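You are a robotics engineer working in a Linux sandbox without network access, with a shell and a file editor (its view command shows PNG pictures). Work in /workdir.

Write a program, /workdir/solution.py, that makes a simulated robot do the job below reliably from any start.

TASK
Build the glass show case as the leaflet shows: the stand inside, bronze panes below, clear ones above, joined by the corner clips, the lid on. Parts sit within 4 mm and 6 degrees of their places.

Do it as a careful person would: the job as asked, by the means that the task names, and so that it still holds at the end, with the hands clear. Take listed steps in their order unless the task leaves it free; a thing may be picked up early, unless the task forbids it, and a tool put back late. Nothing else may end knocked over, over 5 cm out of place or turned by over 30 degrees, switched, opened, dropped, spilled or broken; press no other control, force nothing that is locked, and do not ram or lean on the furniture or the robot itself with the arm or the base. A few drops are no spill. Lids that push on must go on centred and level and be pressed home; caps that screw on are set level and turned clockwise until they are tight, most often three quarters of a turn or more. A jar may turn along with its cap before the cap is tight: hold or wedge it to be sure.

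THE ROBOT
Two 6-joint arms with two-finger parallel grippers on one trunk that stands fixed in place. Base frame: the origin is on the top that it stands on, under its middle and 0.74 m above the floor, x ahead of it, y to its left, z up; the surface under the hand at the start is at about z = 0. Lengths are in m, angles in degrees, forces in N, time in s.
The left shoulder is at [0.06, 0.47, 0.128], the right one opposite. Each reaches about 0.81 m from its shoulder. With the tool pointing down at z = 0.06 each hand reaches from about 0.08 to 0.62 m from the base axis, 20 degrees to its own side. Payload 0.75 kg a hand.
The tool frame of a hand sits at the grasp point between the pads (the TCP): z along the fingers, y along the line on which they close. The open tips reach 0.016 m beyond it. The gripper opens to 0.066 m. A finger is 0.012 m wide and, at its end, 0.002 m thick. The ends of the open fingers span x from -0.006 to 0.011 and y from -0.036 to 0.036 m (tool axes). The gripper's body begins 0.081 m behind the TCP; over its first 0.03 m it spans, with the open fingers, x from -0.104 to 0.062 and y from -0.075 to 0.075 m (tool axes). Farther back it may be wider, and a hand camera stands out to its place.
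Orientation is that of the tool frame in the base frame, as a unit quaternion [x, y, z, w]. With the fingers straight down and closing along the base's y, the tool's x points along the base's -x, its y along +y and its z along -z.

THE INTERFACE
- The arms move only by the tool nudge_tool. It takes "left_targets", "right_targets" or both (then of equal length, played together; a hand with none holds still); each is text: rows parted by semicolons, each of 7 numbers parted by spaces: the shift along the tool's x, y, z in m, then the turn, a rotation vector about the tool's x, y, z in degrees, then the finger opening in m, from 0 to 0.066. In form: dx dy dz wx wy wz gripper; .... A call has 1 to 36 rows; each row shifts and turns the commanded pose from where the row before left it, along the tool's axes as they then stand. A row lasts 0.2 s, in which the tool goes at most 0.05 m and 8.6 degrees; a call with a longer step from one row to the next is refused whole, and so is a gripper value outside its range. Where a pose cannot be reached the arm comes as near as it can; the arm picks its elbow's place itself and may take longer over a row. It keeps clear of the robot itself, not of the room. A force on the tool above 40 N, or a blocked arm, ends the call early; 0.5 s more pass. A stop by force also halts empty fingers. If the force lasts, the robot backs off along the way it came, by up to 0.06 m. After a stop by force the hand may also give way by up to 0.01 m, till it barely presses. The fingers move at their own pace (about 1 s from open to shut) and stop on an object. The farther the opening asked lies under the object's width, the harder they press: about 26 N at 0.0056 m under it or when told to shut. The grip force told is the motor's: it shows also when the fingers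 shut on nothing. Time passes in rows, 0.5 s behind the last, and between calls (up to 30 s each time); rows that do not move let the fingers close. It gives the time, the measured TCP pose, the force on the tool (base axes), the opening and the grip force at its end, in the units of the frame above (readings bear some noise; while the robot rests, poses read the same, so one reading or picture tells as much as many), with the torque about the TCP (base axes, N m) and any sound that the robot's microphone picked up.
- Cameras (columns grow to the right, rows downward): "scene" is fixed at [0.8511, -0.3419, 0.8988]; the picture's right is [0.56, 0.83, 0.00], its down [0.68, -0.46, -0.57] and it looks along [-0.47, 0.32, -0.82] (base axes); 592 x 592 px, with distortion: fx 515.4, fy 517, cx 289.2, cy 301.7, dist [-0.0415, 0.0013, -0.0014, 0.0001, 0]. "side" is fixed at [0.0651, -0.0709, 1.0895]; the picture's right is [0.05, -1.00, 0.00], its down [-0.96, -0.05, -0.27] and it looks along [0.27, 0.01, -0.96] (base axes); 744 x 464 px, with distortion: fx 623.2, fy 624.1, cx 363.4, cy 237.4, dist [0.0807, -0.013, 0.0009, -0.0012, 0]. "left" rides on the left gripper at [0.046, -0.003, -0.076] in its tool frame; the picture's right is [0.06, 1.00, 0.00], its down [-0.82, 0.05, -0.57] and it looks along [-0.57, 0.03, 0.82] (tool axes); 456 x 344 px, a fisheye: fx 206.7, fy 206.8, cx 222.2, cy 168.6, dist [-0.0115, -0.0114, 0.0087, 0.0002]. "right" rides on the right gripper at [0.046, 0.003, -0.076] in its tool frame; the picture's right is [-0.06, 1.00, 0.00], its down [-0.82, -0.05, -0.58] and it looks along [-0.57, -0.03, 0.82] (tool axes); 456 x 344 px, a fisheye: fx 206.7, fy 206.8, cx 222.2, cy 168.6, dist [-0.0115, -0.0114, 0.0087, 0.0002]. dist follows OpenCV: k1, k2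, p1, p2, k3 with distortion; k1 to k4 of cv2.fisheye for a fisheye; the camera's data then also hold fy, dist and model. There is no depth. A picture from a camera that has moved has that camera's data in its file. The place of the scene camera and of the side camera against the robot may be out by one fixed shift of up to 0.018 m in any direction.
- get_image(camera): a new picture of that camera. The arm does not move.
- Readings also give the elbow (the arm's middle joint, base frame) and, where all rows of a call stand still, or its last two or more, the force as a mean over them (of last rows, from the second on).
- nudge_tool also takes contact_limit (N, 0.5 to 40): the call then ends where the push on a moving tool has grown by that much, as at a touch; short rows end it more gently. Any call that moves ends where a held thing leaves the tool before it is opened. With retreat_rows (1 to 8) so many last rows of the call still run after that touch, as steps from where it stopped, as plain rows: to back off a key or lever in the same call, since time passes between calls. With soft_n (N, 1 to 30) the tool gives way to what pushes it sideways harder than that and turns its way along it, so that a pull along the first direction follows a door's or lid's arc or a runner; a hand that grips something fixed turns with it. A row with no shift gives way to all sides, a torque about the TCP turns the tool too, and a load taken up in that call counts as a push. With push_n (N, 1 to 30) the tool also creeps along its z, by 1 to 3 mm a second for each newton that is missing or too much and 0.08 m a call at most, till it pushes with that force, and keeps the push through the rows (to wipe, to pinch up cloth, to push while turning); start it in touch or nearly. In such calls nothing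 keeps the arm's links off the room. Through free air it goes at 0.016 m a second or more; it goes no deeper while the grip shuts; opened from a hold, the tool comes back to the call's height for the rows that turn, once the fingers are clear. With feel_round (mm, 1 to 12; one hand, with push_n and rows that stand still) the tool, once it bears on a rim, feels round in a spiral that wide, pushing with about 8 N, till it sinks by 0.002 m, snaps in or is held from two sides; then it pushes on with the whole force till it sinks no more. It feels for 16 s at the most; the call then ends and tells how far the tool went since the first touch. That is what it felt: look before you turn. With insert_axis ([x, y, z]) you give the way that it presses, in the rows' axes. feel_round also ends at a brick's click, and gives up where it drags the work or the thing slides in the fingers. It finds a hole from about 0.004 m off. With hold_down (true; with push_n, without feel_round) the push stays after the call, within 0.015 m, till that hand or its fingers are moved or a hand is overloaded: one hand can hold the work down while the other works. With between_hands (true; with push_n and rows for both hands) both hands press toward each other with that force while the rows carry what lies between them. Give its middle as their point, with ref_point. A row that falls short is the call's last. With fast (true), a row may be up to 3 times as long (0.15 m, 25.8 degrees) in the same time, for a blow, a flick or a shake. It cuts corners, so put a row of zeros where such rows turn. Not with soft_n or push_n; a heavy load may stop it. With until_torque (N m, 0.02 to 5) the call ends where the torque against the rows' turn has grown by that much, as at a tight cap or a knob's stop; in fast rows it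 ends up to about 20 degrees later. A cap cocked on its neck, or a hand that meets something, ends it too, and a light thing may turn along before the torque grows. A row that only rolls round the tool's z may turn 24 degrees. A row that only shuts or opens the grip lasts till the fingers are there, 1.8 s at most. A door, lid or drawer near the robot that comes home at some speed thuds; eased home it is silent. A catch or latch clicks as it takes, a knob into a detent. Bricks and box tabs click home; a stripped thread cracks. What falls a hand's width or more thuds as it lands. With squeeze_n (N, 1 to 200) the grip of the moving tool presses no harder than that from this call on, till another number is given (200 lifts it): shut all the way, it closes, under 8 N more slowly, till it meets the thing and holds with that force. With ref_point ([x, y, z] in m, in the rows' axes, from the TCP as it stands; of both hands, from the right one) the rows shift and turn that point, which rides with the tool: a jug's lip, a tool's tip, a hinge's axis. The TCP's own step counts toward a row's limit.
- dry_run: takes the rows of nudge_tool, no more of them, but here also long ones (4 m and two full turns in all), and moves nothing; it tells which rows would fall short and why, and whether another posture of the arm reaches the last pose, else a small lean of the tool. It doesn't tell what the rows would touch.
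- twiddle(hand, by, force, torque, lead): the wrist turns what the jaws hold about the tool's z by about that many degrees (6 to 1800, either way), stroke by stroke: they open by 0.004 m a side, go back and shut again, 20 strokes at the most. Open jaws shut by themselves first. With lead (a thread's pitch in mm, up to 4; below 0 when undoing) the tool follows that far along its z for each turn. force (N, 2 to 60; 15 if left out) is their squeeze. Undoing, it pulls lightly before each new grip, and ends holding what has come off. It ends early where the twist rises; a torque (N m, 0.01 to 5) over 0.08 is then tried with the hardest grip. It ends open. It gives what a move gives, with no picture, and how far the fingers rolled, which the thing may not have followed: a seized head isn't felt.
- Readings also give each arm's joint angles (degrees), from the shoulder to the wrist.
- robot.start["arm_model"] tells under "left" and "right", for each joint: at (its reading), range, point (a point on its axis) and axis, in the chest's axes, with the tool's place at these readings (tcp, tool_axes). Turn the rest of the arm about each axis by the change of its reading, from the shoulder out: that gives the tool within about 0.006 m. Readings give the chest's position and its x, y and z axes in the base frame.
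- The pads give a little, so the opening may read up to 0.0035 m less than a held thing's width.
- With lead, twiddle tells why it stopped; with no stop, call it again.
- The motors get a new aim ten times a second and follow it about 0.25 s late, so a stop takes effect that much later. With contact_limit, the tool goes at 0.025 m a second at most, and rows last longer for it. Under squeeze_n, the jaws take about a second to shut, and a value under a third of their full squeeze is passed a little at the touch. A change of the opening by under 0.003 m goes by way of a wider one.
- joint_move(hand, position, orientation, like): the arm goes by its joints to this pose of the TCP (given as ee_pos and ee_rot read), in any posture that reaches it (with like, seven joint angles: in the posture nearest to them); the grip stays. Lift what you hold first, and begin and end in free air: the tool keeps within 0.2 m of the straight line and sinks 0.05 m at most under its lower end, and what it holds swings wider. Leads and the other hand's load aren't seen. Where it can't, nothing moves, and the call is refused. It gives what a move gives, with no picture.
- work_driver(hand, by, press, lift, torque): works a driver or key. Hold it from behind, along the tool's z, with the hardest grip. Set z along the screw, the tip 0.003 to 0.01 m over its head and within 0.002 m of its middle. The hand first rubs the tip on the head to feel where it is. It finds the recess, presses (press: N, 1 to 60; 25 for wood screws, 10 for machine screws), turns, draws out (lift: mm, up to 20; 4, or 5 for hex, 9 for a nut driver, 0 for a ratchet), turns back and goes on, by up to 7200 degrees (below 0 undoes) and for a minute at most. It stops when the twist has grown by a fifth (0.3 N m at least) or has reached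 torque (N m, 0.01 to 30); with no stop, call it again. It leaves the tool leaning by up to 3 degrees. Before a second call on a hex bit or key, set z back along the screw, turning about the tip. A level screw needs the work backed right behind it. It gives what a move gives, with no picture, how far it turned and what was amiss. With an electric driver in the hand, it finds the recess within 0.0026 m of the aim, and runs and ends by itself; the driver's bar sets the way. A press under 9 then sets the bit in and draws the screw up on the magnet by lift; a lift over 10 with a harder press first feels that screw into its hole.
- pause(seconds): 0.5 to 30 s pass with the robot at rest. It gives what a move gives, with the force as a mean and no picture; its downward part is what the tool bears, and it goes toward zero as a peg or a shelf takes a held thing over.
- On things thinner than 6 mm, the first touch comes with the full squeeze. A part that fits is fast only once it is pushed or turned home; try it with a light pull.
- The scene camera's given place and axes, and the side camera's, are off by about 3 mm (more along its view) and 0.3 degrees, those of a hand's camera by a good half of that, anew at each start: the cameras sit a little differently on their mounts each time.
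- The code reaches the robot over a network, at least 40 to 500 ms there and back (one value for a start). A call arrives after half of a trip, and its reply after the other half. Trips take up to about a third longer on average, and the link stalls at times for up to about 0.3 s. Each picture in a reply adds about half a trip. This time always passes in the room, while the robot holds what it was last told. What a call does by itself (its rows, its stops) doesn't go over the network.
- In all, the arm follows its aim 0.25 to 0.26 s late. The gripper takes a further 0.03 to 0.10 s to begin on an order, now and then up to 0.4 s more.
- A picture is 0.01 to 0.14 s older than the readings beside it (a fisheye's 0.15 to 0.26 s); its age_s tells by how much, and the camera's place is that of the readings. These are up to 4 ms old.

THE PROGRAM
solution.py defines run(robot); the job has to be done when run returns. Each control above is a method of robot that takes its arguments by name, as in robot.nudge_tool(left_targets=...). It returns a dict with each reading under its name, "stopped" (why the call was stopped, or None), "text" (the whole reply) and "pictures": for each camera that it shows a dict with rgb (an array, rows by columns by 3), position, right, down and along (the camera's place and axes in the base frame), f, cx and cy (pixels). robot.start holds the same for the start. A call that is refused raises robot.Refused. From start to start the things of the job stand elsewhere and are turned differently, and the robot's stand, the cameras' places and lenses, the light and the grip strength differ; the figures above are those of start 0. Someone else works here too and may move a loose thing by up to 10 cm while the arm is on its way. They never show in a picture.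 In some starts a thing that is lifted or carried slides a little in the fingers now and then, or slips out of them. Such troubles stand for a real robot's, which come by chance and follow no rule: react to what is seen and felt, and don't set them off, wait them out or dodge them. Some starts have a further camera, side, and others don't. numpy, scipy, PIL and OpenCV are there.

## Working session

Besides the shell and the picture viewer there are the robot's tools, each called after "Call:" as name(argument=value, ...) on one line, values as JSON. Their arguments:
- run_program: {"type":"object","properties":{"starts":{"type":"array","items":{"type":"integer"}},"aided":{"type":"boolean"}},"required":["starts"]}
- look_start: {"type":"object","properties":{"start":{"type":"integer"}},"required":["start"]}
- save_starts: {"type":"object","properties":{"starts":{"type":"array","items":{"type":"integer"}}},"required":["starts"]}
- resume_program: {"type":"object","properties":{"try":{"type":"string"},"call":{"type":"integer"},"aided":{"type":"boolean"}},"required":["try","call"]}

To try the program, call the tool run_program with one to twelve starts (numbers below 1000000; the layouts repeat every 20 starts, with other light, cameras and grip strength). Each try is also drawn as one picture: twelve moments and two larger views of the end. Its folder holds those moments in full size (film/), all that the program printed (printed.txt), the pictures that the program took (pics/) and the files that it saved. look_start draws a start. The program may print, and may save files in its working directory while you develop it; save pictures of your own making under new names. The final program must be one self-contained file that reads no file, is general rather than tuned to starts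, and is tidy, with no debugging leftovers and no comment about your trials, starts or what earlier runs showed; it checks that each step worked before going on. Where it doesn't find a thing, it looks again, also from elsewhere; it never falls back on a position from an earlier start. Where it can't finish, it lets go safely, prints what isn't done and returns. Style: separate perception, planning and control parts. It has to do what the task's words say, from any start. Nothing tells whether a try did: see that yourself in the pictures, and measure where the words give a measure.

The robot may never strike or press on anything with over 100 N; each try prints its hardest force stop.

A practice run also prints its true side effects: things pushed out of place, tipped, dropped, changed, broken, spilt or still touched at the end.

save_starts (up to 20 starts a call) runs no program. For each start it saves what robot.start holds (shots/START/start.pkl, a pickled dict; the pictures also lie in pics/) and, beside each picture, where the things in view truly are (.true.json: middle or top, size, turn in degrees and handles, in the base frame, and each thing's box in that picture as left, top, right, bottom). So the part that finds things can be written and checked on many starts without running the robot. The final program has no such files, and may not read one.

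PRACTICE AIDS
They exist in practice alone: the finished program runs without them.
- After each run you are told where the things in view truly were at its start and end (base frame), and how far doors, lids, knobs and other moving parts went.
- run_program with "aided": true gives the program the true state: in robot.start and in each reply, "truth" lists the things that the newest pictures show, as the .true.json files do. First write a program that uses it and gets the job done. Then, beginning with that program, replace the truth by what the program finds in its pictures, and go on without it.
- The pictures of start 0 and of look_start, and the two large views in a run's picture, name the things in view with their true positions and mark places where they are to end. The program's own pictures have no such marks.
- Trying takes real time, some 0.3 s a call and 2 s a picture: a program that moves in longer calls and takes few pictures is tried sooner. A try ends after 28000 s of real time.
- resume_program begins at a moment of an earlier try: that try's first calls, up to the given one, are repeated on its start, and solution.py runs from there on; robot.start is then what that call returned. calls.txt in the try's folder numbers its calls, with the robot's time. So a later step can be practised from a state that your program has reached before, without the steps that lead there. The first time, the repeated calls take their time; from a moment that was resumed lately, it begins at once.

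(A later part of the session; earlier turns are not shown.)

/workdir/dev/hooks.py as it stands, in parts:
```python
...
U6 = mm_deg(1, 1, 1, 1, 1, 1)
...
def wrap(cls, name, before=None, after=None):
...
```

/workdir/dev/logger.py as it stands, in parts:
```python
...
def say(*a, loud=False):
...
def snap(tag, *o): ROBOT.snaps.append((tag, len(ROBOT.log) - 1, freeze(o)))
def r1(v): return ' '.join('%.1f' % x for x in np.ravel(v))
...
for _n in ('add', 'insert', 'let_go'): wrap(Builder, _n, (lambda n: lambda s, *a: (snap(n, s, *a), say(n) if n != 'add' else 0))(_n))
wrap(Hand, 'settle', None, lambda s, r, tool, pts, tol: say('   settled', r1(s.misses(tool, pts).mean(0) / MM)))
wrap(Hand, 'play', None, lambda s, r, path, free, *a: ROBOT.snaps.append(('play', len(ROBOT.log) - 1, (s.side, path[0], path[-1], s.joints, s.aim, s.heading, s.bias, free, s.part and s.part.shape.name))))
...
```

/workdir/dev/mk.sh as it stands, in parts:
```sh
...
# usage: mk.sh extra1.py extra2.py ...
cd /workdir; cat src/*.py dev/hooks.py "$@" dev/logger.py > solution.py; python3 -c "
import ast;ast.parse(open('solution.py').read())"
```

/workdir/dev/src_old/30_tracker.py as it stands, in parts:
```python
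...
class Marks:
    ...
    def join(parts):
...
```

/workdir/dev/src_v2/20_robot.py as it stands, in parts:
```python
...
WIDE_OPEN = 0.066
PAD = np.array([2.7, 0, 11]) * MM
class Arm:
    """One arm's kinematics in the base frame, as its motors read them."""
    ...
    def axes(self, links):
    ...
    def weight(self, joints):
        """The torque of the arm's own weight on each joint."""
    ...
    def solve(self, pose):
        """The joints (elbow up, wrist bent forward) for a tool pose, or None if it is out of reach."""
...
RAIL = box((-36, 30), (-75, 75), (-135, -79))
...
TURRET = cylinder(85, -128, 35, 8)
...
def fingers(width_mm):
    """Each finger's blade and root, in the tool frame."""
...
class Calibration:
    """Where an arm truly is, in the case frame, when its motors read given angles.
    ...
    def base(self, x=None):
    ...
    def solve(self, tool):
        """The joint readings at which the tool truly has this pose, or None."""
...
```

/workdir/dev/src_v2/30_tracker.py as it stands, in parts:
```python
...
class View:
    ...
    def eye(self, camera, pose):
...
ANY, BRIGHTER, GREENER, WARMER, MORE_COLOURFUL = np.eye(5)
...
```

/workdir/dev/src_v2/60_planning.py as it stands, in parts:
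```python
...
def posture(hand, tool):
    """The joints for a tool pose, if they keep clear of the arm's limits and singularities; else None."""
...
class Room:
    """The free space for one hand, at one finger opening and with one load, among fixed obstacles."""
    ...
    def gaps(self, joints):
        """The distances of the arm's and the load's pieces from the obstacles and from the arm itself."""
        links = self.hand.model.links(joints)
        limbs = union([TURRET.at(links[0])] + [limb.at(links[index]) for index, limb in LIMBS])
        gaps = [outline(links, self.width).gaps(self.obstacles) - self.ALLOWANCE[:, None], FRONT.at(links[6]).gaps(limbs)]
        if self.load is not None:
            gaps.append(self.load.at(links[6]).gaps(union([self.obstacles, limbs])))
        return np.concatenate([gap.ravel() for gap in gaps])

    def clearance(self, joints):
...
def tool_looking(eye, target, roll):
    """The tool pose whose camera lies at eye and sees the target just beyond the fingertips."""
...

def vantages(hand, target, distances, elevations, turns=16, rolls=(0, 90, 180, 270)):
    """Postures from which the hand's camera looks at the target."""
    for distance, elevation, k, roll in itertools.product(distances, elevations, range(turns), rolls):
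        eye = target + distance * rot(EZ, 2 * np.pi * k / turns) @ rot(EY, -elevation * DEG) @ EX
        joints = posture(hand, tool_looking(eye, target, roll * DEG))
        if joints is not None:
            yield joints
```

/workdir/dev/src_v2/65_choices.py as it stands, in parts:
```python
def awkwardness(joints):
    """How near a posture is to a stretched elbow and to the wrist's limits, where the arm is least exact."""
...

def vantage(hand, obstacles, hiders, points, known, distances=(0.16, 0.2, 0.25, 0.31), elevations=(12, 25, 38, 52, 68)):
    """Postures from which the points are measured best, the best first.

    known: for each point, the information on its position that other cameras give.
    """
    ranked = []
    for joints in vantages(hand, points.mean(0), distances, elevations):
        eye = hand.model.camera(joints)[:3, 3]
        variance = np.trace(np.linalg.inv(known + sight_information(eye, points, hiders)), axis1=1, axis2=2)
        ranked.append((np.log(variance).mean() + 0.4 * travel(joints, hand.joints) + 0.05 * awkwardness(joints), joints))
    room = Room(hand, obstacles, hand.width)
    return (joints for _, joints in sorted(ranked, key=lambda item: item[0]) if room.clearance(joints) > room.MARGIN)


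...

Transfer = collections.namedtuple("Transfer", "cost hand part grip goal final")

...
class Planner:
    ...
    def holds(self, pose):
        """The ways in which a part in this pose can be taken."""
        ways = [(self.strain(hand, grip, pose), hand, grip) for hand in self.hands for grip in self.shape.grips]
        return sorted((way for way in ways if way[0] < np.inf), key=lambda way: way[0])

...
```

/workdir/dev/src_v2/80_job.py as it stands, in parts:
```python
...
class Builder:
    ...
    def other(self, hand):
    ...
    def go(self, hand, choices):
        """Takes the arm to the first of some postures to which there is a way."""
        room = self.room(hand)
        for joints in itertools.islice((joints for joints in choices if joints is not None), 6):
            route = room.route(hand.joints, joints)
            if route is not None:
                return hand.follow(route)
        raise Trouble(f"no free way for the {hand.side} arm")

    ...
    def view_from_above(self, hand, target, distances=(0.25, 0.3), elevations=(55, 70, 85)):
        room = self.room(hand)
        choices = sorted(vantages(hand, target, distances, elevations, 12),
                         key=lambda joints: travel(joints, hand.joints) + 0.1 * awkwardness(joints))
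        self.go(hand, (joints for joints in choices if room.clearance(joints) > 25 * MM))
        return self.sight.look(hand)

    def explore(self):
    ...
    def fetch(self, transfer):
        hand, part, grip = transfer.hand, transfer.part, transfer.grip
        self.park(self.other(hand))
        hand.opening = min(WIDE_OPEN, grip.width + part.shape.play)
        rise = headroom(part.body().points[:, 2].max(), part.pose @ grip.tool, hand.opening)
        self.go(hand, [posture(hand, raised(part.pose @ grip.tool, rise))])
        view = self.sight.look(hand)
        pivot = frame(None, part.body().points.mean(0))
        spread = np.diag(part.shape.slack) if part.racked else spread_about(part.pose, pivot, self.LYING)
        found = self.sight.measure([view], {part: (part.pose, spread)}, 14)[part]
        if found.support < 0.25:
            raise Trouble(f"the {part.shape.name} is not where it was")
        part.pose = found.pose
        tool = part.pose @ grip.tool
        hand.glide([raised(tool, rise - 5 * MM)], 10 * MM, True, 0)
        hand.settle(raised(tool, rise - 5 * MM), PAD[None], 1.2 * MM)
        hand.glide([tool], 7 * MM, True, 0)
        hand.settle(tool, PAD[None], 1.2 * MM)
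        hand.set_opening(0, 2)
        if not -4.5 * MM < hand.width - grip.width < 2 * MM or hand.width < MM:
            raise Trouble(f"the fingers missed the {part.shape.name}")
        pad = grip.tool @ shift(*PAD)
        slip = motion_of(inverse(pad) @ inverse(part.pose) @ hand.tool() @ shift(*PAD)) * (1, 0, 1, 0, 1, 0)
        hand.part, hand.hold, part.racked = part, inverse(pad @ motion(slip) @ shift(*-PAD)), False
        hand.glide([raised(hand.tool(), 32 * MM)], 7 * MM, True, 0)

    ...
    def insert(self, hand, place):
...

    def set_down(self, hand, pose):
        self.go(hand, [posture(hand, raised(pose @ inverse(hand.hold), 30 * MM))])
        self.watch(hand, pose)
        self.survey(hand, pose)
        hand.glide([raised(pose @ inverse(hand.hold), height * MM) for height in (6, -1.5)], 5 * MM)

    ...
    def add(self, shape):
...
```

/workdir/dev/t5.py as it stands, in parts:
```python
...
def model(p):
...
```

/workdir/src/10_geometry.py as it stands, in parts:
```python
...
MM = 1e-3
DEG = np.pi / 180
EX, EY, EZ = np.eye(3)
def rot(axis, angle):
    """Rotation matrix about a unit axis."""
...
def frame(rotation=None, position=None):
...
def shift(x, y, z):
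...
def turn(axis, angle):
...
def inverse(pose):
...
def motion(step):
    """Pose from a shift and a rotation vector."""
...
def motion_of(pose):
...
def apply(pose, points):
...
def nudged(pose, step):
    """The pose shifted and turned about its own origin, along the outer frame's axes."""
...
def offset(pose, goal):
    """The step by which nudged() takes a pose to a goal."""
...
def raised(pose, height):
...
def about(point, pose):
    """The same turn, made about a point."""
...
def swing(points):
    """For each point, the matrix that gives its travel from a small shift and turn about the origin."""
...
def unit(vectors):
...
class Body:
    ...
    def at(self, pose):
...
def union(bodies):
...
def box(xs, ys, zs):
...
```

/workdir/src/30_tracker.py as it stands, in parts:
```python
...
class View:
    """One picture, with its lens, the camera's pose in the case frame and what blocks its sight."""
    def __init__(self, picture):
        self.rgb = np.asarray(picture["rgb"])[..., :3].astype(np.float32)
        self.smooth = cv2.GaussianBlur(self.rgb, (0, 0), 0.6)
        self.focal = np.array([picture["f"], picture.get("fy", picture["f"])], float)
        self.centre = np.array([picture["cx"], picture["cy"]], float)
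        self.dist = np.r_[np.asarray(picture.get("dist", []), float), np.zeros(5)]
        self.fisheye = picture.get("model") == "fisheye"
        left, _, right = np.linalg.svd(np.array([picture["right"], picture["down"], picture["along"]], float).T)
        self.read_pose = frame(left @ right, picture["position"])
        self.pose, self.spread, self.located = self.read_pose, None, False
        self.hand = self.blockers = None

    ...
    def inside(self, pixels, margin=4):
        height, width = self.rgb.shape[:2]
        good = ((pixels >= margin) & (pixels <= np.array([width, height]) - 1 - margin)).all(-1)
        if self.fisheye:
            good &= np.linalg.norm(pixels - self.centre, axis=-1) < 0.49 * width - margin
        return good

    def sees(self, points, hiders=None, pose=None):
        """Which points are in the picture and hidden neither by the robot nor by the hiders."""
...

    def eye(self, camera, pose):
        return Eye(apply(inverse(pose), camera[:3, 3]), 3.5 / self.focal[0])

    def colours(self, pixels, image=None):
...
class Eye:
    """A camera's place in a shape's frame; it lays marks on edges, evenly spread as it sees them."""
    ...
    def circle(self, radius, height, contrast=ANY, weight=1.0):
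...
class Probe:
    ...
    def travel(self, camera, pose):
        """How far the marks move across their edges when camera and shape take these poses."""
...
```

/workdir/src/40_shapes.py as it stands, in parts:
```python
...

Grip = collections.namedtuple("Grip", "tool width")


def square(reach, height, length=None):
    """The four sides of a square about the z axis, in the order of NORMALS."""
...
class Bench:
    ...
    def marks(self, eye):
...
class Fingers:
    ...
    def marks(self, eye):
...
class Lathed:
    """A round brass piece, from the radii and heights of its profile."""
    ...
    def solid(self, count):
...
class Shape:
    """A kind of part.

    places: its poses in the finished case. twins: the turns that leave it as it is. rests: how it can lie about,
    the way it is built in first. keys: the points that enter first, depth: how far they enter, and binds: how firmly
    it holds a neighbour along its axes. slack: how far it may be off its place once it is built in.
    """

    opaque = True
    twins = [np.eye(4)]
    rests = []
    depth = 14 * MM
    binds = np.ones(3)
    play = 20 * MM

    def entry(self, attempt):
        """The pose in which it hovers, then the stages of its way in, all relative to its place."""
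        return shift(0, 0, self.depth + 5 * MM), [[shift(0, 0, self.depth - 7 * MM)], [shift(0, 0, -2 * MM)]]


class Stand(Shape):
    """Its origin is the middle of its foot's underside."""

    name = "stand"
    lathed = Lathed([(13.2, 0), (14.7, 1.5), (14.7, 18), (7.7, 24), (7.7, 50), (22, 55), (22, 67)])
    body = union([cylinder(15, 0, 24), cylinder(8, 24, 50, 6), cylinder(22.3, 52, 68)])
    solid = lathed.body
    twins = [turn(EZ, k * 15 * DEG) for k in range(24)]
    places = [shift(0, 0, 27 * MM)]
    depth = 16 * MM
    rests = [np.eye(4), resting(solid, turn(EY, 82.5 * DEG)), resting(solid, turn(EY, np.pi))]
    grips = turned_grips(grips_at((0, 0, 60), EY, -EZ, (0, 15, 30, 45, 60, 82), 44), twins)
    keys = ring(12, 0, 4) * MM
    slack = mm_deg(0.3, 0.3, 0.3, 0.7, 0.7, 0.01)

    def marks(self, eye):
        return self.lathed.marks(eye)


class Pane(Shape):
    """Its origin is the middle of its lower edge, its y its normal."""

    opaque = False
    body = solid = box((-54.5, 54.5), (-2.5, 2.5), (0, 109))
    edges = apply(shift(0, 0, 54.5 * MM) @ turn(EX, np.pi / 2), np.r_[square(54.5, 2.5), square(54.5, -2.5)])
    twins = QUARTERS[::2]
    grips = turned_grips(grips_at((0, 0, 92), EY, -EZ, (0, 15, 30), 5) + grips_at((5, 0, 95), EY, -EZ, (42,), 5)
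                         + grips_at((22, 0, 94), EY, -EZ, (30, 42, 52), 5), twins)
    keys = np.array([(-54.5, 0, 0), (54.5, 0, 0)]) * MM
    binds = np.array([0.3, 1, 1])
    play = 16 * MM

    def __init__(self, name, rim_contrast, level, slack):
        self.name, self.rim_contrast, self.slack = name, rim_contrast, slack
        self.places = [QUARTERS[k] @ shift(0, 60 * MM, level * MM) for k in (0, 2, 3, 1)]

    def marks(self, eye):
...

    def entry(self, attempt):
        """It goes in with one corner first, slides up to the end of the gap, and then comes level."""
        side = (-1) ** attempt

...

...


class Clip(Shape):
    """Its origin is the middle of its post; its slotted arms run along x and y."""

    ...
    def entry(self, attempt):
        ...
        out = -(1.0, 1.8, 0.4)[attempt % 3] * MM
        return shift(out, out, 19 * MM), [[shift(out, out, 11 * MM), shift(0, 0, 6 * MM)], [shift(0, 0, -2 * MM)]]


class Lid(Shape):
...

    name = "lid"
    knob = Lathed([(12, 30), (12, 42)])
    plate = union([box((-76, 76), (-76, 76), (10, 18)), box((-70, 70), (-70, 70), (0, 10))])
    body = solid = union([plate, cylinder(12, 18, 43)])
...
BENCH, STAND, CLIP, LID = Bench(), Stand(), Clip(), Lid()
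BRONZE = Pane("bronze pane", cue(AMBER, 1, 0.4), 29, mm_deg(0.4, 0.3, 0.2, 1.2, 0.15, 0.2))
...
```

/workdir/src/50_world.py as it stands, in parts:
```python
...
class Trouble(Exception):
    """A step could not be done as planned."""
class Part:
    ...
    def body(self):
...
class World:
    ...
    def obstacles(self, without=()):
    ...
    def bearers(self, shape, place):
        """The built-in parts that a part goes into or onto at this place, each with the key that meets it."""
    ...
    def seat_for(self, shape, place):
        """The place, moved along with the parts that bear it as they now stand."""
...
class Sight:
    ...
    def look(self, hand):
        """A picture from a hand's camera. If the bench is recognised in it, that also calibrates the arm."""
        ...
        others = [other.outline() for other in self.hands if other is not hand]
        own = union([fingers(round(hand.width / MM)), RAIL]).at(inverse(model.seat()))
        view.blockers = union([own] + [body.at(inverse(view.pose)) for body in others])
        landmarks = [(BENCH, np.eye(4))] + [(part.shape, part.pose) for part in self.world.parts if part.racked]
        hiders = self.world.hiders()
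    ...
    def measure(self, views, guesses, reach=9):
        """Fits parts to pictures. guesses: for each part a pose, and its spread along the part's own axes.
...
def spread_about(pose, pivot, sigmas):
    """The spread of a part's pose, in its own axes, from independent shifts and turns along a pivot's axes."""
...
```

View /workdir/v/a.png

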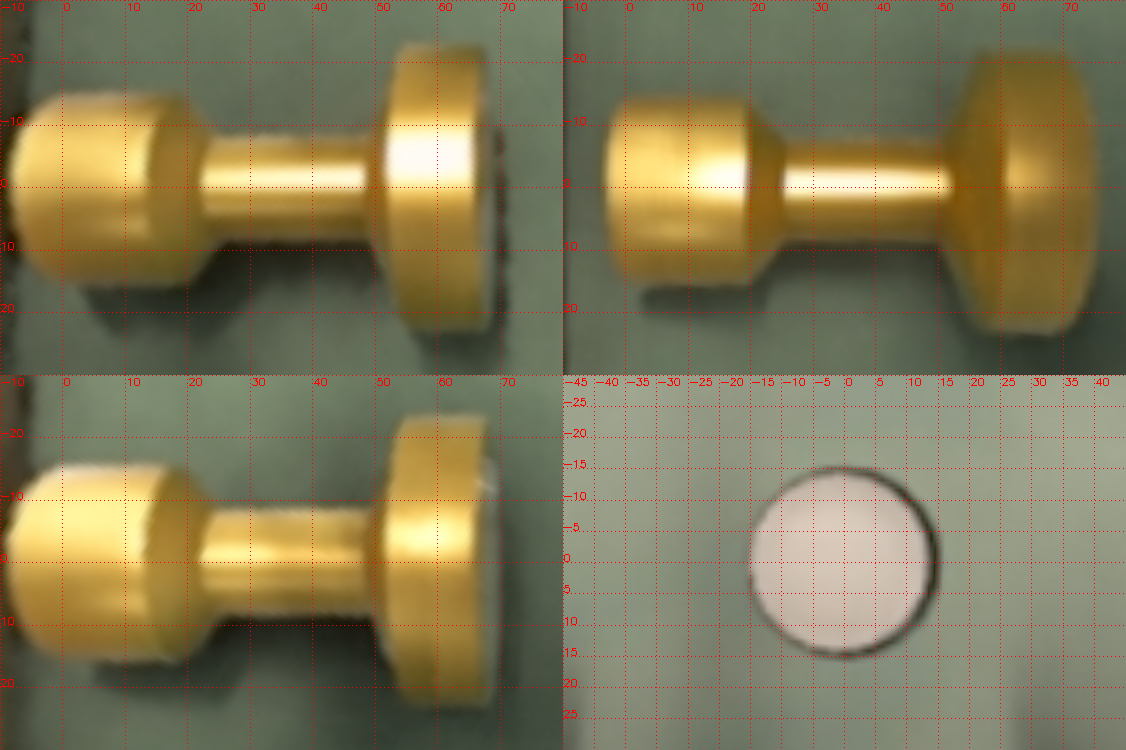

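```bash
cd /workdir; cat > src/70_control.py <<'E'
# ======================================================================================
# Control
# ======================================================================================

class Hand:
    """One arm with its gripper: sends it along joint paths, making up for sag and friction."""

    SHOULDER, ELBOW, LIGHT = 1, 2, [0, 3, 4, 5]
    FRICTION = np.radians([0.12, 1.1, 0.38, 0.07, 0.07, 0.12])
    SAG = np.radians([0, 0.16, 0.13, 0.5, 0.2, 0.5])
    RUN_UP = np.radians([0.42, 0, 0, 0.3, 0.3, 1.3])

    def __init__(self, robot, side, base, hands):
        self.robot, self.side, self.hands = robot, side, hands
        self.arm = Arm(side, robot.start)
        self.model = Calibration(self.arm, base)
        self.part = self.hold = self.grip = None
        self.read(robot.start)
        self.aim, self.opening = self.joints, WIDE_OPEN
        self.heading, self.bias, self.friction = np.zeros(6), np.zeros(6), self.FRICTION
        self.trim = self.FRICTION.copy()

    def read(self, reply):
        self.joints, self.width = self.arm.read(reply), reply[self.side + "_width"]
        self.carry()

    def carry(self):
        if self.part is not None:
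            self.part.pose = self.tool() @ self.hold

    def tool(self):
        return self.model.tool(self.joints)

    def outline(self, joints=None):
        links = self.model.links(self.joints if joints is None else joints)
        return union([outline(links, self.width), TURRET.at(links[0])])

    def aim_for(self, joints, heading=0):
        """What the motors must be told for the joints to stop at these angles when they come with this heading."""
        return joints - self.SAG * self.arm.weight(joints) + self.bias + heading * self.friction

    def take_reply(self, reply):
        for hand in self.hands:
            hand.read(reply)

    def synchronise(self):
        """Sets the commanded pose, which the rows build on, to a known one where the hand stands."""
        aim = self.aim_for(self.joints)
        pose = self.arm.tool(aim)
        like = np.insert(np.degrees(aim * self.arm.signs), 2, 0)
        self.take_reply(self.robot.joint_move(hand=self.side, position=pose[:3, 3].tolist(), like=like.tolist(),
                                              orientation=Rotation.from_matrix(pose[:3, :3]).as_quat().tolist()))
        self.aim, self.heading = aim, np.zeros(6)

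    def send(self, aims):
        """Plays one row for each aim."""
        for first in range(0, len(aims), 36):
            poses = [self.arm.tool(aim) for aim in [self.aim] + aims[first:first + 36]]
            steps = [motion_of(inverse(one) @ other) / np.repeat([1, DEG], 3) for one, other in zip(poses, poses[1:])]
            rows = "; ".join(" ".join(f"{value:.7f}" for value in [*step, self.opening]) for step in steps)
            reply = self.robot.nudge_tool(**{self.side + "_targets": rows})
            self.aim = aims[first:first + 36][-1]
            self.take_reply(reply)
            if reply["stopped"] or "out of reach" in reply["text"]:
                self.synchronise()
                raise Trouble(f"the {self.side} arm: {reply['stopped'] or 'out of reach'}")

    def play(self, path, free):
        """Goes through postures, one for each row; in free air it learns how far the joints fall short."""
        aims, run = [], np.zeros(6)
        for before, joints in zip([self.joints] + path, path):
            step = joints - before
            run = step + run * (run * step >= 0)
            self.heading = np.clip(self.heading + step / (0.06 * DEG), -1, 1)
            aims += [self.aim_for(each, self.heading) for each in ((joints,) if aims else (before, joints))]
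        self.send(aims + aims[-1:])
        if free:
            short = np.clip(path[-1] - self.joints, -0.6 * DEG, 0.6 * DEG) * (np.abs(run) > DEG)
            self.bias = self.bias + 0.35 * short
            self.friction = np.clip(self.friction + 0.2 * short * self.heading, 0.4 * self.FRICTION, 1.6 * self.FRICTION)

    def follow(self, waypoints):
        """Goes through joint waypoints in free air, easing in and out at each."""
        path = [self.joints]
        for waypoint in waypoints:
            path += self.leg(path[-1], waypoint)
        self.play(path[1:], True)

    def leg(self, start, end):
        """Rows between two postures that keep well within what a row may move."""
        count = 1
        while True:
            shares = np.linspace(0, 1, count + 1)
            shares = shares - 0.6 * np.sin(2 * np.pi * shares) / (2 * np.pi) * min(1, 6 / count)
            path = [start + share * (end - start) for share in shares]
            poses = [self.arm.tool(joints) for joints in path]
            steps = np.array([offset(one, other) for one, other in zip(poses, poses[1:])])
            excess = (np.linalg.norm(steps.reshape(-1, 2, 3), axis=2) / (0.036, 7.5 * DEG)).max()
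            if excess <= 1:
                return path[1:]
            count = max(count + 1, int(count * excess))

    def glide(self, tools, pace=4 * MM, free=False):
        """Goes in straight lines through tool poses."""
        path = []
        for before, tool in zip([self.tool()] + tools, tools):
            step = offset(before, tool)
            count = int(max(np.linalg.norm(step[:3]), 0.1 * np.linalg.norm(step[3:])) / pace) + 1
            path += [self.model.solve(nudged(before, step * share / count)) for share in range(1, count + 1)]
        if any(joints is None for joints in path):
            raise Trouble(f"the {self.side} arm cannot reach that far")
        self.play(path, free)

    def misses(self, tool, points, joints=None):
        """How far points of the tool frame are from where they would be at a tool pose."""
        return apply(tool, points) - apply(self.model.tool(self.joints if joints is None else joints), points)

    def nearest(self, tool, points):
        """The joints that bring points of the tool frame nearest to their goals while the elbow stays as it is."""
        joints, moving = self.joints.copy(), np.arange(6) != self.ELBOW
        weights = 1 / (np.array([0.15, 0.15, 0.6]) * MM * np.sqrt(len(points)))
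        for _ in range(3):
            jacobian = np.kron(np.eye(2), self.model.base()[:3, :3]) @ self.arm.jacobian(joints)[:, moving]
            rows = weights[:, None] * swing(points @ tool[:3, :3].T) @ jacobian
            wanted = np.r_[(self.misses(tool, points, joints) * weights).ravel(), offset(self.model.tool(joints), tool)[3:] / DEG]
            joints[moving] += np.linalg.lstsq(np.r_[rows.reshape(-1, 5), jacobian[3:] / DEG], wanted, rcond=None)[0]
        return joints

    def line_up(self, tool, points, tolerance=0.35 * MM):
        """Sets the wrist and waist so that a stroke of the shoulder alone takes the points to their goals.

        Shoulder and elbow have much friction and rest meanwhile; the other joints always come from the same side.
        """
        for attempt in range(4):
            goal = self.nearest(tool, points)
            stroked = np.where(np.arange(6) == self.SHOULDER, goal, self.joints)
            if attempt and np.abs(self.misses(self.model.tool(goal), points, stroked)[:, :2]).max() < tolerance:
                return
            aim = self.aim_for(self.joints)
            aim[self.LIGHT] = (goal - self.SAG * self.arm.weight(self.joints) + self.trim)[self.LIGHT]
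            self.send([aim - self.RUN_UP] * 2 + [aim] * 2)
            self.heading = np.sign(self.RUN_UP)
            self.trim[self.LIGHT] += 0.7 * np.clip(goal - self.joints, -0.4 * DEG, 0.4 * DEG)[self.LIGHT]

    def stroke(self, height, point):
        """Lowers a point of the tool frame to a height with the shoulder alone."""
        turn_only = np.eye(6)[self.SHOULDER]
        now, lower = (apply(self.model.tool(self.joints + step * turn_only), point)[2] for step in (0, DEG))
        angle = (height - now) / (lower - now) * DEG
        taken_up = self.aim + turn_only * (self.aim_for(self.joints, 1) - self.aim)
        self.send([taken_up + share * angle * turn_only for share in (0, 0.3, 0.6, 0.85, 1, 1)])
        self.heading[self.SHOULDER] = 1

    def set_opening(self, opening, rows=1):
        self.opening = float(np.clip(opening, 0, WIDE_OPEN))
        self.send([self.aim] * rows)


E
python3 - <<'E'
p='src/40_shapes.py';s=open(p).read()
s=s.replace("Lathed([(13.2, 0), (14.7, 1.5), (14.7, 18), (7.7, 24), (7.7, 50), (22, 55), (22, 67)])","Lathed([(15, 0), (15, 20), (8, 26), (8, 50), (22, 56), (22, 68)])")
s=s.replace("turn(EY, 82.5 * DEG)","turn(EY, 82.9 * DEG)")
s=s.replace('''        return self.lathed.marks(eye)
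''','''        return self.lathed.marks(eye) + eye.circle(15 * MM, 20 * MM, ANY, 0.7) + eye.circle(22 * MM, 68 * MM, ANY, 0.4)
''')
open(p,'w').write(s)
E
python3 dev/remeas.py 9 | head -10
cat > dev/t.py <<'E'
import subprocess
s=open('src/40_shapes.py').read()
try:
  for h,t in ((54.5,2.5),(54.5,2.25),(54.5,2.0),(54.2,2.25),(54.8,2.25)):
    open('src/40_shapes.py','w').write(s.replace("np.r_[square(54.5, 2.5), square(54.5, -2.5)])",f"np.r_[square({h}, {t}), square({h}, -{t})])").replace("box((-54.5, 54.5), (-2.5, 2.5), (0, 109))",f"box((-{h}, {h}), (-{t}, {t}), (54.5-{h}, 54.5+{h}))"))
    o=subprocess.run('python3 dev/remeas.py 9 113 119 128 134 140 146 168 179'.split(),capture_output=True,text=True).stdout
    import re,numpy as np
    R=np.array([[float(x) for x in re.findall(r'-?\d+\.?\d*',l)] for l in o.splitlines()]);print(h,t,R.mean(0).round(2)[1:],R.std(0).round(2)[3:6])
finally: open('src/40_shapes.py','w').write(s)
E
python3 dev/t.py
```

```text
53 stand 0.49/219 err [ 0.1 -0.4 -0.8] tilt 0.9/1 hold [-1.12  1.34  0.91  0.8   0.12  0.07] looks ['0.64', '0.66']
59 stand 0.53/224 err [-0.3 -0.9 -1. ] tilt 1.1/2 hold [-1.37  1.42  0.96  0.88  0.38  0.07] looks ['0.66', '0.67']
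65 stand 0.54/189 err [-0.1 -0.7 -0.7] tilt 1.4/3 hold [-1.6   1.27  0.78  0.84  0.73  0.04] looks ['0.66', '0.68']
68 stand 0.49/227 err [-0.4 -0.  -1. ] tilt 1.1/2 hold [-1.81  1.47  1.03  0.89  0.94  0.04] looks ['0.66', '0.68']
75 stand 0.52/191 err [-0.2 -0.2 -0.6] tilt 1.1/2 hold [-1.6   0.94  0.68  0.35  0.8  -0.01] looks ['0.65', '0.68']
78 stand 0.48/223 err [-0.5 -0.3 -0.6] tilt 1.4/2 hold [-1.5   1.26  0.98  0.63  0.72  0.02] looks ['0.66', '0.67']
85 stand 0.58/195 err [-0.1 -0.  -0.4] tilt 2.8/4 hold [-1.17  1.18  0.8   0.76  0.34  0.06] looks ['0.67', '0.69']
88 stand 0.51/226 err [ 0.2 -0.2 -1.1] tilt 2.3/4 hold [-1.46  1.47  0.93  0.95  0.69  0.06] looks ['0.67', '0.68']
95 stand 0.57/186 err [ 0.1 -1.  -0. ] tilt 1.2/2 hold [-1.25  1.16  0.83  0.68  0.38  0.05] looks ['0.65', '0.70']
98 stand 0.57/176 err [-0.1 -0.8 -0.3] tilt 0.7/2 hold [-1.33  1.48  0.6   1.06  0.61  0.08] looks ['0.65', '0.70']
54.5 2.5 [ 5.8000e-01  1.2225e+02  4.1000e-01  2.2000e-01 -2.5000e-01  3.2700e+00
  3.3800e+00  1.3400e+00 -8.8000e-01  8.9000e-01 -4.9000e-01 -1.1000e+00
  2.0000e-02  5.8000e-01  7.7000e-01] [0.28 0.44 0.79]
54.5 2.25 [ 6.3000e-01  1.3288e+02  3.5000e-01 -5.0000e-02  1.2000e-01  3.5400e+00
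  3.3800e+00  1.3400e+00 -8.0000e-02  1.3100e+00 -7.0000e-02 -1.1100e+00
 -5.0000e-02  5.8000e-01  7.8000e-01] [0.28 0.57 0.62]
54.5 2.0 [ 5.9000e-01  1.3075e+02  2.4000e-01 -2.0000e-01  3.5000e-01  3.7000e+00
  3.3800e+00  1.2700e+00  2.2000e-01  1.6200e+00  1.1000e-01 -1.0000e+00
 -1.7000e-01  5.8000e-01  7.8000e-01] [0.25 0.54 0.57]
54.2 2.25 [ 6.3000e-01  1.3338e+02  3.0000e-01 -9.0000e-02  2.8000e-01  3.5900e+00
  3.3800e+00  1.2800e+00  3.0000e-02  1.5000e+00 -2.0000e-02 -1.0400e+00
 -5.0000e-02  5.9000e-01  7.8000e-01] [0.25 0.56 0.7 ]
54.8 2.25 [ 6.2000e-01  1.3688e+02  3.9000e-01  1.4000e-01 -4.0000e-02  3.4500e+00
  3.3800e+00  1.3400e+00 -4.6000e-01  1.1100e+00 -2.6000e-01 -1.1000e+00
 -6.0000e-02  5.8000e-01  7.7000e-01] [0.27 0.35 0.6 ]
```

```bash
cd /workdir; python3 - <<'E'
p='src/30_tracker.py';s=open(p).read()
s=s.replace('''        self.focal = np.array''','''        self.size = np.array(self.rgb.shape[1::-1])
        self.focal = np.array''')
s=s.replace('''        height, width = self.rgb.shape[:2]
        good = ((pixels >= margin) & (pixels <= np.array([width, height]) - 1 - margin)).all(-1)
''','''        good = ((pixels >= margin) & (pixels <= self.size - 1 - margin)).all(-1)
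''').replace("< 0.49 * width - margin","< 0.49 * self.size[0] - margin")
s=s.replace('''    def eye(self, camera, pose):
        return Eye(apply(inverse(pose), camera[:3, 3]), 3.5 / self.focal[0])
''','''    def eye(self, camera, pose, spacing=3.5):
        return Eye(apply(inverse(pose), camera[:3, 3]), spacing / self.focal[0])

    def information(self, camera, shape, pose, hiders):
        """How well a picture from that camera pose would fix a shape's pose, along the shape's own axes."""
        eye = self.eye(camera, pose, 7)
        marks = shape.marks(eye)
        marks = marks[self.sees(apply(pose, marks.points), hiders, camera)]
        sight = marks.points - eye.point
        across = unit(np.cross(marks.tangents, sight)) * self.focal[0] / np.linalg.norm(sight, axis=1, keepdims=True)
        rows = np.einsum("ni,nij->nj", across, swing(marks.points))
        return 0.4 * (rows.T * marks.weights) @ rows
''')
open(p,'w').write(s)

p='src/40_shapes.py';s=open(p).read()
s=s.replace('''Grip = collections.namedtuple("Grip", "tool width")
''','''Grip = collections.namedtuple("Grip", "tool width")
Entry = collections.namedtuple("Entry", "touch dip path")
''')
s=s.replace('''        """The pose in which it hovers, then the stages of its way in, all relative to its place."""
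        return shift(0, 0, self.depth + 5 * MM), [[shift(0, 0, self.depth - 7 * MM)], [shift(0, 0, -2 * MM)]]
''','''        """Relative to its place: the pose in which it comes to the opening, how far it dips, and its way on."""
        return Entry(shift(0, 0, self.depth), 7 * MM, [])
''')
s=s.replace('''eye.circle(22 * MM, 68 * MM, ANY, 0.4)
''','''eye.circle(22 * MM, 68 * MM, ANY, 0.4)

    def entry(self, attempt):
        """It dips in with one side of its foot and wobbles, so that the hole's rim centres it."""
        def leaning(bearing, back, sunk):
            heading = turn(EZ, (100 * attempt + bearing) * DEG)
            return heading @ shift(-back * MM, 0, self.depth - sunk * MM) @ turn(EY, 6 * DEG) @ inverse(heading)

        wobble = [leaning(bearing, 0, 3) for bearing in range(0, 241, 60)]
        return Entry(leaning(0, 1, -1.6), 3 * MM, wobble + [shift(0, 0, self.depth - 7.5 * MM)])
''')
s=s.replace('''    body = solid = box((-54.5, 54.5), (-2.5, 2.5), (0, 109))
''','''    body = solid = box((-54.5, 54.5), (-2.25, 2.25), (0, 109))
''').replace("np.r_[square(54.5, 2.5), square(54.5, -2.5)]","np.r_[square(54.5, 2.25), square(54.5, -2.25)]")
a=s.index("        side = (-1) ** attempt");b=s.index("class Clip")
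s=s[:a]+'''        side, across = (-1) ** attempt, (0, 0, 1.5, -1.5)[attempt % 4] * MM

        def slanted(angle, beyond, sunk):
            corner = shift(side * beyond * MM, across, self.depth - sunk * MM)
            return corner @ about(side * self.keys[1], turn(EY, side * angle * DEG))

        return Entry(slanted(4, -3, 0), 5 * MM, [slanted(4, 2.5, 5), slanted(0, 1.5, 8)])


'''+s[b:]
s=s.replace('''        return shift(out, out, 19 * MM), [[shift(out, out, 11 * MM), shift(0, 0, 6 * MM)], [shift(0, 0, -2 * MM)]]
''','''        return Entry(shift(out, out, self.depth), 7.5 * MM, [])
''')
open(p,'w').write(s)

p='src/60_planning.py';s=open(p).read()
a=s.index("def vantages(")
s=s[:a]+'''def vantages(hand, room, target, distances, elevations, turns=16):
    """Free postures from which the hand's camera looks at the target, each with the effort of going there."""
    for distance, elevation, k in itertools.product(distances, elevations, range(turns)):
        eye = target + distance * rot(EZ, 2 * np.pi * k / turns) @ rot(EY, -elevation * DEG) @ EX
        postures = (posture(hand, tool_looking(eye, target, roll * DEG)) for roll in (0, 90, 180, 270))
        efforts = [(travel(joints, hand.joints) + 0.12 * awkwardness(joints), joints) for joints in postures if joints is not None]
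        yield from itertools.islice((way for way in cheapest_first(efforts) if room.clearance(way[1]) > room.MARGIN), 1)


def cheapest_first(ways):
    return sorted(ways, key=lambda way: way[0])


'''
s=s.replace("FRONT.at(links[6]).gaps(limbs)]","FRONT.at(links[6]).gaps(limbs) + 14 * MM]")
open(p,'w').write(s)

p='src/65_choices.py';s=open(p).read()
a=s.index("def vantage(");b=s.index("Transfer =")
s=s[:a]+'''def watching(hand, room, hiders, points, doubts):
    """Postures from which the hand's camera best tells where some points lie, the best first.

    doubts: for each part that bears on the points its shape, its pose and the information that there is on the pose.
    """
    def cost(effort, joints):
        camera, variance = hand.model.camera(joints), 0
        for shape, pose, known in doubts:
            near = points[np.argsort(np.linalg.norm(points - shape.body.at(pose).points.mean(0), axis=1))]
            levers = swing(apply(inverse(pose), near if shape is doubts[0][0] else near[:1]))
            covariance = np.linalg.inv(known + hand.lens.information(camera, shape, pose, hiders))
            variance += np.einsum("nij,jk,nik,i->n", levers, covariance, levers, (1, 1, 0.3)).mean()
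        return np.log(variance) + 0.4 * effort

    ways = vantages(hand, room, points.mean(0), (0.16, 0.2, 0.25, 0.31), (12, 25, 38, 52, 68))
    return [joints for _, joints in cheapest_first((cost(effort, joints), joints) for effort, joints in ways)]


'''+s[b:]
s=s.replace("return sorted((way for way in ways if way[0] < np.inf), key=lambda way: way[0])","return cheapest_first(way for way in ways if way[0] < np.inf)")
open(p,'w').write(s)

p='src/50_world.py';s=open(p).read()
s=s.replace('''        own = union([fingers(round(hand.width / MM)), RAIL]).at(inverse(model.seat()))
        view.blockers = union([own] + [body.at(inverse(view.pose)) for body in others])
''','''        view.blockers = union([hand.in_own_sight(hand.width)] + [body.at(inverse(view.pose)) for body in others])
''')
open(p,'w').write(s)

p='src/70_control.py';s=open(p).read()
s=s.replace('''        self.trim = self.FRICTION.copy()
''','''        self.trim = self.FRICTION.copy()
        self.lens = View(robot.start["pictures"][side])
        self.lens.blockers = self.in_own_sight(WIDE_OPEN)
''')
s=s.replace('''    def aim_for(self''','''    def in_own_sight(self, width):
        """The parts of the hand that its camera sees, in the camera's frame."""
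        return union([fingers(round(width / MM)), RAIL]).at(inverse(self.model.seat()))

    def grasp(self, part, grip, pose):
        """Notes that a part, at about this pose, is in the hand; the pads let it only slide and turn between them."""
        pad, actual = grip.tool @ shift(*PAD), inverse(pose) @ self.tool() @ shift(*PAD)
        if part.shape.round_grip:
            pad = turn(EZ, np.arctan2(actual[1, 1], actual[0, 1]) - np.arctan2(pad[1, 1], pad[0, 1])) @ pad
        slip = motion_of(inverse(pad) @ actual) * (1, 0, 1, 0, 1, 0)
        self.part, self.grip, self.hold = part, grip, inverse(pad @ motion(slip) @ shift(*-PAD))
        self.carry()

    def aim_for(self''')
open(p,'w').write(s)
p='src/40_shapes.py';s=open(p).read()
s=s.replace("    opaque = True\n","    opaque = True\n    round_grip = False\n").replace('    name = "stand"\n','    name = "stand"\n    round_grip = True\n').replace('    name = "lid"\n','    name = "lid"\n    round_grip = True\n')
open(p,'w').write(s)

p='src/80_job.py';s=open(p).read()
a=s.index("        room = self.room(hand)\n        choices = sorted");b=s.index("        return self.sight.look(hand)")
s=s[:a]+'''        ways = vantages(hand, self.room(hand), target, distances, elevations, 12)
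        self.go(hand, [joints for _, joints in cheapest_first(ways)])
'''+s[b:]
a=s.index("        hand.glide([raised(tool, rise - 5 * MM)], 10");b=s.index("    def set_down")
s=s[:a]+'''        hand.glide([raised(tool, rise - 8 * MM), tool], 6 * MM, True)
        if np.linalg.norm(hand.misses(tool, PAD)) > 2.5 * MM:
            hand.glide([tool], free=True)
        hand.set_opening(0, 2)
        if not -4.5 * MM < hand.width - grip.width < 2 * MM or hand.width < MM:
            raise Trouble(f"the fingers missed the {part.shape.name}")
        part.racked = False
        hand.grasp(part, grip, part.pose)
        hand.glide([raised(hand.tool(), 32 * MM)], 7 * MM, True)

    def guesses(self, hand, place):
        """Where the held part and those that will bear it are taken to be, and how surely."""
        part = hand.part
        guesses = {part: (part.pose, spread_about(part.pose, hand.tool() @ shift(*PAD), self.IN_HAND))}
        guesses.update({each: (each.place, np.diag(each.shape.slack)) for each, _ in self.world.bearers(part.shape, place)})
        return guesses

    def watch(self, hand, pose):
        """Brings the other hand's camera to where it best sees the held part come to a pose."""
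        watcher, part, camera = self.other(hand), hand.part, hand.model.camera(hand.joints)
        opaque = [part.shape.solid.at(part.pose)] if part.shape.opaque else []
        hiders = union([self.world.hiders([part]), fingers(round(hand.width / MM)).at(hand.tool())] + opaque)
        doubts = [(each.shape, at, np.linalg.inv(spread @ spread.T) + 0.3 * hand.lens.information(camera, each.shape, at, hiders))
                  for each, (at, spread) in self.guesses(hand, pose).items()]
        low = hand.model.solve(pose @ inverse(hand.hold))
        room = Room(watcher, union([self.obstacles(watcher), hand.outline(low)]), WIDE_OPEN)
        watcher.opening = WIDE_OPEN
        mouth = apply(raised(pose, part.shape.depth), part.shape.keys)
        self.go(watcher, watching(watcher, room, union([hiders, hand.outline()]), mouth, doubts))

    def survey(self, hand, place):
        """Measures the held part and its bearers with both hands' cameras; gives the pose in which it will sit."""
        part = hand.part
        views = [self.sight.look(each) for each in (hand, self.other(hand))]
        hand.grasp(part, hand.grip, part.pose)
        guesses = self.guesses(hand, place)
        guesses[part] = (views[0].pose @ inverse(hand.model.seat()) @ hand.hold, guesses[part][1])
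        for each, found in self.sight.measure(views, guesses, 16).items():
            each.pose = found.pose
        hand.hold = inverse(hand.tool()) @ part.pose
        return self.world.seat_for(part.shape, place)

    def line_up(self, hand, place, seat, entry):
        """Brings the held part over its opening, ready for the stroke; gives its seat as last seen."""
        for _ in range(3):
            tool, keys = seat @ entry.touch @ inverse(hand.hold), apply(hand.hold, hand.part.shape.keys)
            far = np.abs(hand.misses(raised(tool, self.HOVER), keys)).max() > 3 * MM
            if far:
                hand.glide([raised(tool, self.HOVER)], free=True)
            hand.line_up(tool, keys)
            if not far:
                break
            seat = self.survey(hand, place)
        return seat

    def enter(self, hand, place, seat, entry):
        """Takes the held part into its opening and presses it home; tells whether it sits."""
        part, shape = hand.part, hand.part.shape

        def height():
            return (apply(inverse(seat) @ part.pose, shape.keys) - shape.keys)[:, 2].max()

        middle = shape.keys.mean(0)
        hand.stroke(apply(seat @ entry.touch, middle)[2] - entry.dip, apply(hand.hold, middle))
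        if entry.path:
            hand.glide([seat @ pose @ inverse(hand.hold) for pose in entry.path], 3 * MM)
        if height() > shape.depth - 4 * MM:
            return False
        hand.glide([raised(seat, -2.5 * MM) @ inverse(hand.hold)], 3 * MM)
        seat = self.survey(hand, place)
        return height() < 2 * MM

    def insert(self, hand, place):
        shape = hand.part.shape
        hover = raised(place @ shape.entry(0).touch, self.HOVER + 2 * MM) @ inverse(hand.hold)
        self.go(hand, [posture(hand, raised(hover, 20 * MM))])
        hand.glide([hover], 6 * MM, True)
        self.watch(hand, place)
        for attempt in range(6):
            entry = shape.entry(attempt)
            seat = self.line_up(hand, place, self.survey(hand, place), entry)
            if self.enter(hand, place, seat, entry):
                hand.part.place = place
                return
            clear = raised(seat, shape.depth + self.HOVER) @ inverse(hand.hold)
            hand.glide([raised(hand.tool(), clear[2, 3] - hand.tool()[2, 3] + 4 * MM),
                        raised(seat @ shape.entry(attempt + 1).touch, self.HOVER) @ inverse(hand.hold)], free=True)
        raise Trouble(f"the {shape.name} would not go in")

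'''+s[b:]
s=s.replace("    LYING =","    HOVER = 7 * MM\n    LYING =")
open(p,'w').write(s)
p='dev/logger.py';s=open(p).read()
a=s.index("wrap(Hand, 'settle'");b=s.index("_ti = ")
s=s[:a]+'''def _lined(s, r, tool, pts):
    g = s.nearest(tool, pts); st = np.where(np.arange(6) == 1, g, s.joints)
    say('   lined', ' | '.join(r1(m) for m in s.misses(tool, pts, st)[:2] / MM), 'rot', r1(offset(s.model.tool(st), tool)[3:] / DEG), 'trim', s.trim / DEG)
wrap(Hand, 'line_up', None, _lined)
wrap(Hand, 'play', None, lambda s, r, path, free: say('   moved', s.side[0], len(path), 'off', r1(offset(s.model.tool(path[-1]), s.tool()) / U6), '' if free else 'contact'))
wrap(Hand, 'stroke', None, lambda s, r, h, p: say('   stroked, above aim by %.1f' % ((apply(s.tool(), p)[2] - h) / MM), 'at', r1(apply(s.tool(), p) / MM)))
wrap(Builder, 'enter', lambda s, *a: snap('enter', s, *a), lambda s, r, *a: say('  ENTERED' if r else '  FAILED'))
wrap(Builder, 'watch', None, lambda s, r, h, pose: say('  watcher at', r1((s.other(h).model.camera(s.other(h).joints)[:3, 3] - pose[:3, 3]) / MM)))
'''+s[b:]
open(p,'w').write(s)
E
cat > dev/x3.py <<'E'
def run(robot):
    B=Builder(robot);B.explore()
    for shape in (STAND,BRONZE,BRONZE,BRONZE,BRONZE,CLIP): B.add(shape)
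E
python3 dev/plan.py 3 5 12 | cut -c1-150
```

```text
3 stand left [163. 362.] -> [0. 0.] True cost 0.1 z [ 0.   -0.26 -0.97] xz -0.3 [116.  -3.  46.   9.] [68. -6. 65. 25.] 0 1.5s
3 bronze pane left [131. 175.] -> [ 0. 60.] True cost 0.1 z [ 0.  0. -1.] xz 0.0 [  77.    0.   79. -136.] [ 66.   0.  85. 113.] 0 1.0s
3 bronze pane right [ 47. 175.] -> [ -0. -60.] True cost 0.4 z [ 0.5  -0.   -0.87] xz 0.5 [ 61.  16.  56. 146.] [107. -33.  65. -87.] 0 0.7s
3 bronze pane left [ 89. 175.] -> [60. -0.] True cost 0.4 z [-0.   -0.26 -0.97] xz 0.3 [  97.  -12.   60. -130.] [  54.   -7.   76. -150.] 0 0.5s
3 bronze pane left [  5. 175.] -> [-60.   0.] True cost 0.1 z [-0.   -0.26 -0.97] xz -0.3 [109. -10.  56.  39.] [71. -4. 68. 17.] 0 0.2s
3 clip left [-24. 367.] -> [-60.  60.] True cost 0.2 z [ 0.  0. -1.] xz 0.0 [137.   0.  52.  -7.] [ 67.   0.  87. -71.] 2 0.7s
3 clip left [ 52. 366.] -> [60. 60.] True cost 0.3 z [ 0.26 -0.   -0.97] xz -0.3 [ 125.   16.   59. -122.] [ 64.  14.  82. -69.] 2 0.5s
3 clip left [ 71. 286.] -> [-60. -60.] True cost 0.6 z [ 0.   -0.5  -0.87] xz -0.5 [131. -43.  43.  98.] [ 73. -10.  53.  20.] 2 0.3s
3 clip left [-85. 336.] -> [ 60. -60.] True cost 0.7 z [-0.   -0.5  -0.87] xz 0.5 [146. -34.  58. -51.] [  57.  -16.   62. -146.] 2 0.1s
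3 clear pane right [   5. -175.] -> [ -0. -60.] True cost 0.1 z [ 0.  0. -1.] xz 0.0 [116.   0.  68. -39.] [74.  0. 96. 61.] 2 1.0s
3 clear pane right [  47. -175.] -> [60. -0.] True cost 0.2 z [ 0.    0.26 -0.97] xz 0.3 [119.  14.  57. 121.] [ 65.   9.  85. 145.] 2 0.7s
3 clear pane right [  89. -175.] -> [-60.   0.] True cost 0.1 z [ 0.  0. -1.] xz 0.0 [104.   0.  70. 130.] [ 63.   0.  99. -18.] 2 0.4s
NONE clear pane
3 lid right [  33. -346.] -> [0. 0.] True cost 0.1 z [ 0.    0.26 -0.97] xz -0.3 [147.  -7.  40.  21.] [ 63.   7.  90. -27.] 3 1.0s
5 stand left [158. 383.] -> [0. 0.] True cost 0.1 z [ 0.13 -0.22 -0.97] xz -0.3 [108.   1.  48.  -5.] [62.  1. 67. -6.] 0 1.2s
5 bronze pane left [ 89. 175.] -> [ 0. 60.] True cost 0.2 z [ 0.  0. -1.] xz 0.0 [  75.    0.   79. -136.] [ 57.   0.  88. 118.] 0 0.9s
5 bronze pane right [  5. 175.] -> [ -0. -60.] True cost 0.4 z [ 0.5  -0.   -0.87] xz 0.5 [ 60.  16.  57. 146.] [104. -33.  62. -94.] 0 0.6s
5 bronze pane left [131. 175.] -> [60. -0.] True cost 0.4 z [-0.   -0.5  -0.87] xz 0.5 [  89.  -30.   57. -109.] [  64.  -20.   59. -136.] 0 0.4s
5 bronze pane left [ 47. 175.] -> [-60.   0.] True cost 0.1 z [-0.   -0.26 -0.97] xz -0.3 [ 95. -12.  62.  50.] [65. -6. 70. 23.] 0 0.2s
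5 clip left [-58. 334.] -> [-60.  60.] True cost 0.2 z [ 0.  0. -1.] xz 0.0 [137.   0.  52. -25.] [ 61.   0.  89. 113.] 2 0.8s
5 clip left [ 65. 327.] -> [60. 60.] True cost 0.4 z [ 0.26 -0.   -0.97] xz 0.3 [106.  15.  65.  56.] [ 56.  13.  84. 116.] 2 0.5s
5 clip left [-72. 272.] -> [-60. -60.] True cost 0.6 z [ 0.   -0.5  -0.87] xz -0.5 [ 135.   39.   52. -114.] [ 67. -13.  56.  27.] 2 0.3s
5 clip left [ 17. 411.] -> [ 60. -60.] True cost 1.7 z [-0.   -0.5  -0.87] xz 0.5 [108. -12.  82. -20.] [  43.  -17.   69. -143.] 2 0.1s
5 clear pane right [  47. -175.] -> [ -0. -60.] True cost 0.1 z [ 0.  0. -1.] xz 0.0 [102.   0.  71. -50.] [66.  0. 98. 55.] 2 1.0s
5 clear pane right [   5. -175.] -> [60. -0.] True cost 0.4 z [ 0.    0.5  -0.87] xz 0.5 [126.  34.  51.  99.] [ 72.  22.  71. 133.] 2 0.7s
5 clear pane right [  89. -175.] -> [-60.   0.] True cost 0.2 z [ 0.    0.26 -0.97] xz -0.3 [102.  15.  63. -66.] [ 75.   7.  81. -27.] 2 0.3s
NONE clear pane
5 lid right [  22. -363.] -> [0. 0.] True cost 0.3 z [ 0.13  0.22 -0.97] xz -0.3 [133. -19.  54.  99.] [57.  0. 91. -0.] 3 1.1s
12 stand left [230. 374.] -> [0. 0.] True cost 0.1 z [ 0.  0. -1.] xz 0.0 [77.  0. 73. 18.] [  59.    0.   84. -137.] 0 1.3s
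12 bronze pane left [ 89. 175.] -> [ 0. 60.] True cost 0.1 z [ 0.  0. -1.] xz 0.0 [85.  0. 76. 48.] [ 73.   0.  82. -59.] 0 0.7s
12 bronze pane left [131. 175.] -> [ -0. -60.] True cost 0.7 z [ 0.67 -0.   -0.74] xz 0.7 [103. -49.  57. -83.] [58. 42. 78. 91.] 0 0.6s
12 bronze pane left [  5. 175.] -> [60. -0.] True cost 0.2 z [-0.   -0.26 -0.97] xz 0.3 [ 111.  -13.   57. -128.] [  61.   -9.   74. -142.] 0 0.3s
12 bronze pane left [ 47. 175.] -> [-60.   0.] True cost 0.0 z [ 0.  0. -1.] xz 0.0 [  94.    0.   73. -135.] [62.  0. 86. 21.] 0 0.1s
12 clip left [-27. 300.] -> [-60.  60.] True cost 0.2 z [ 0.  0. -1.] xz 0.0 [131.   0.  52.  98.] [ 77.   0.  83. 116.] 2 0.8s
12 clip left [ 71. 286.] -> [60. 60.] True cost 0.2 z [ 0.  0. -1.] xz 0.0 [108.   0.  58. -29.] [ 61.   0.  89. 125.] 2 0.5s
12 clip left [ 65. 425.] -> [-60. -60.] True cost 0.3 z [ 0.   -0.26 -0.97] xz -0.3 [ 117.   14.   63. -131.] [64. -6. 74. 23.] 2 0.3s
12 clip left [ -1. 406.] -> [ 60. -60.] True cost 0.6 z [-0.   -0.5  -0.87] xz -0.5 [ 123.   21.   73. -147.] [ 62. -20.  63.  42.] 2 0.1s
12 clear pane right [   5. -175.] -> [ -0. -60.] True cost 0.2 z [ 0.26 -0.   -0.97] xz 0.3 [111.  13.  57. 128.] [  63.  -14.   92. -116.] 2 0.9s
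12 clear pane right [  89. -175.] -> [60. -0.] True cost 0.6 z [ 0.    0.5  -0.87] xz -0.5 [106.  33.  56. -79.] [ 63.  20.  74. -43.] 2 0.7s
12 clear pane right [  47. -175.] -> [-60.   0.] True cost 0.2 z [ 0.    0.26 -0.97] xz -0.3 [103.  13.  60. -56.] [ 60.   6.  86. -24.] 2 0.3s
NONE clear pane
12 lid right [  77. -412.] -> [0. 0.] True cost 0.4 z [ 0.    0.5  -0.87] xz 0.5 [124. -35.  60. -63.] [ 63.  17.  76. 145.] 3 1.0s
```

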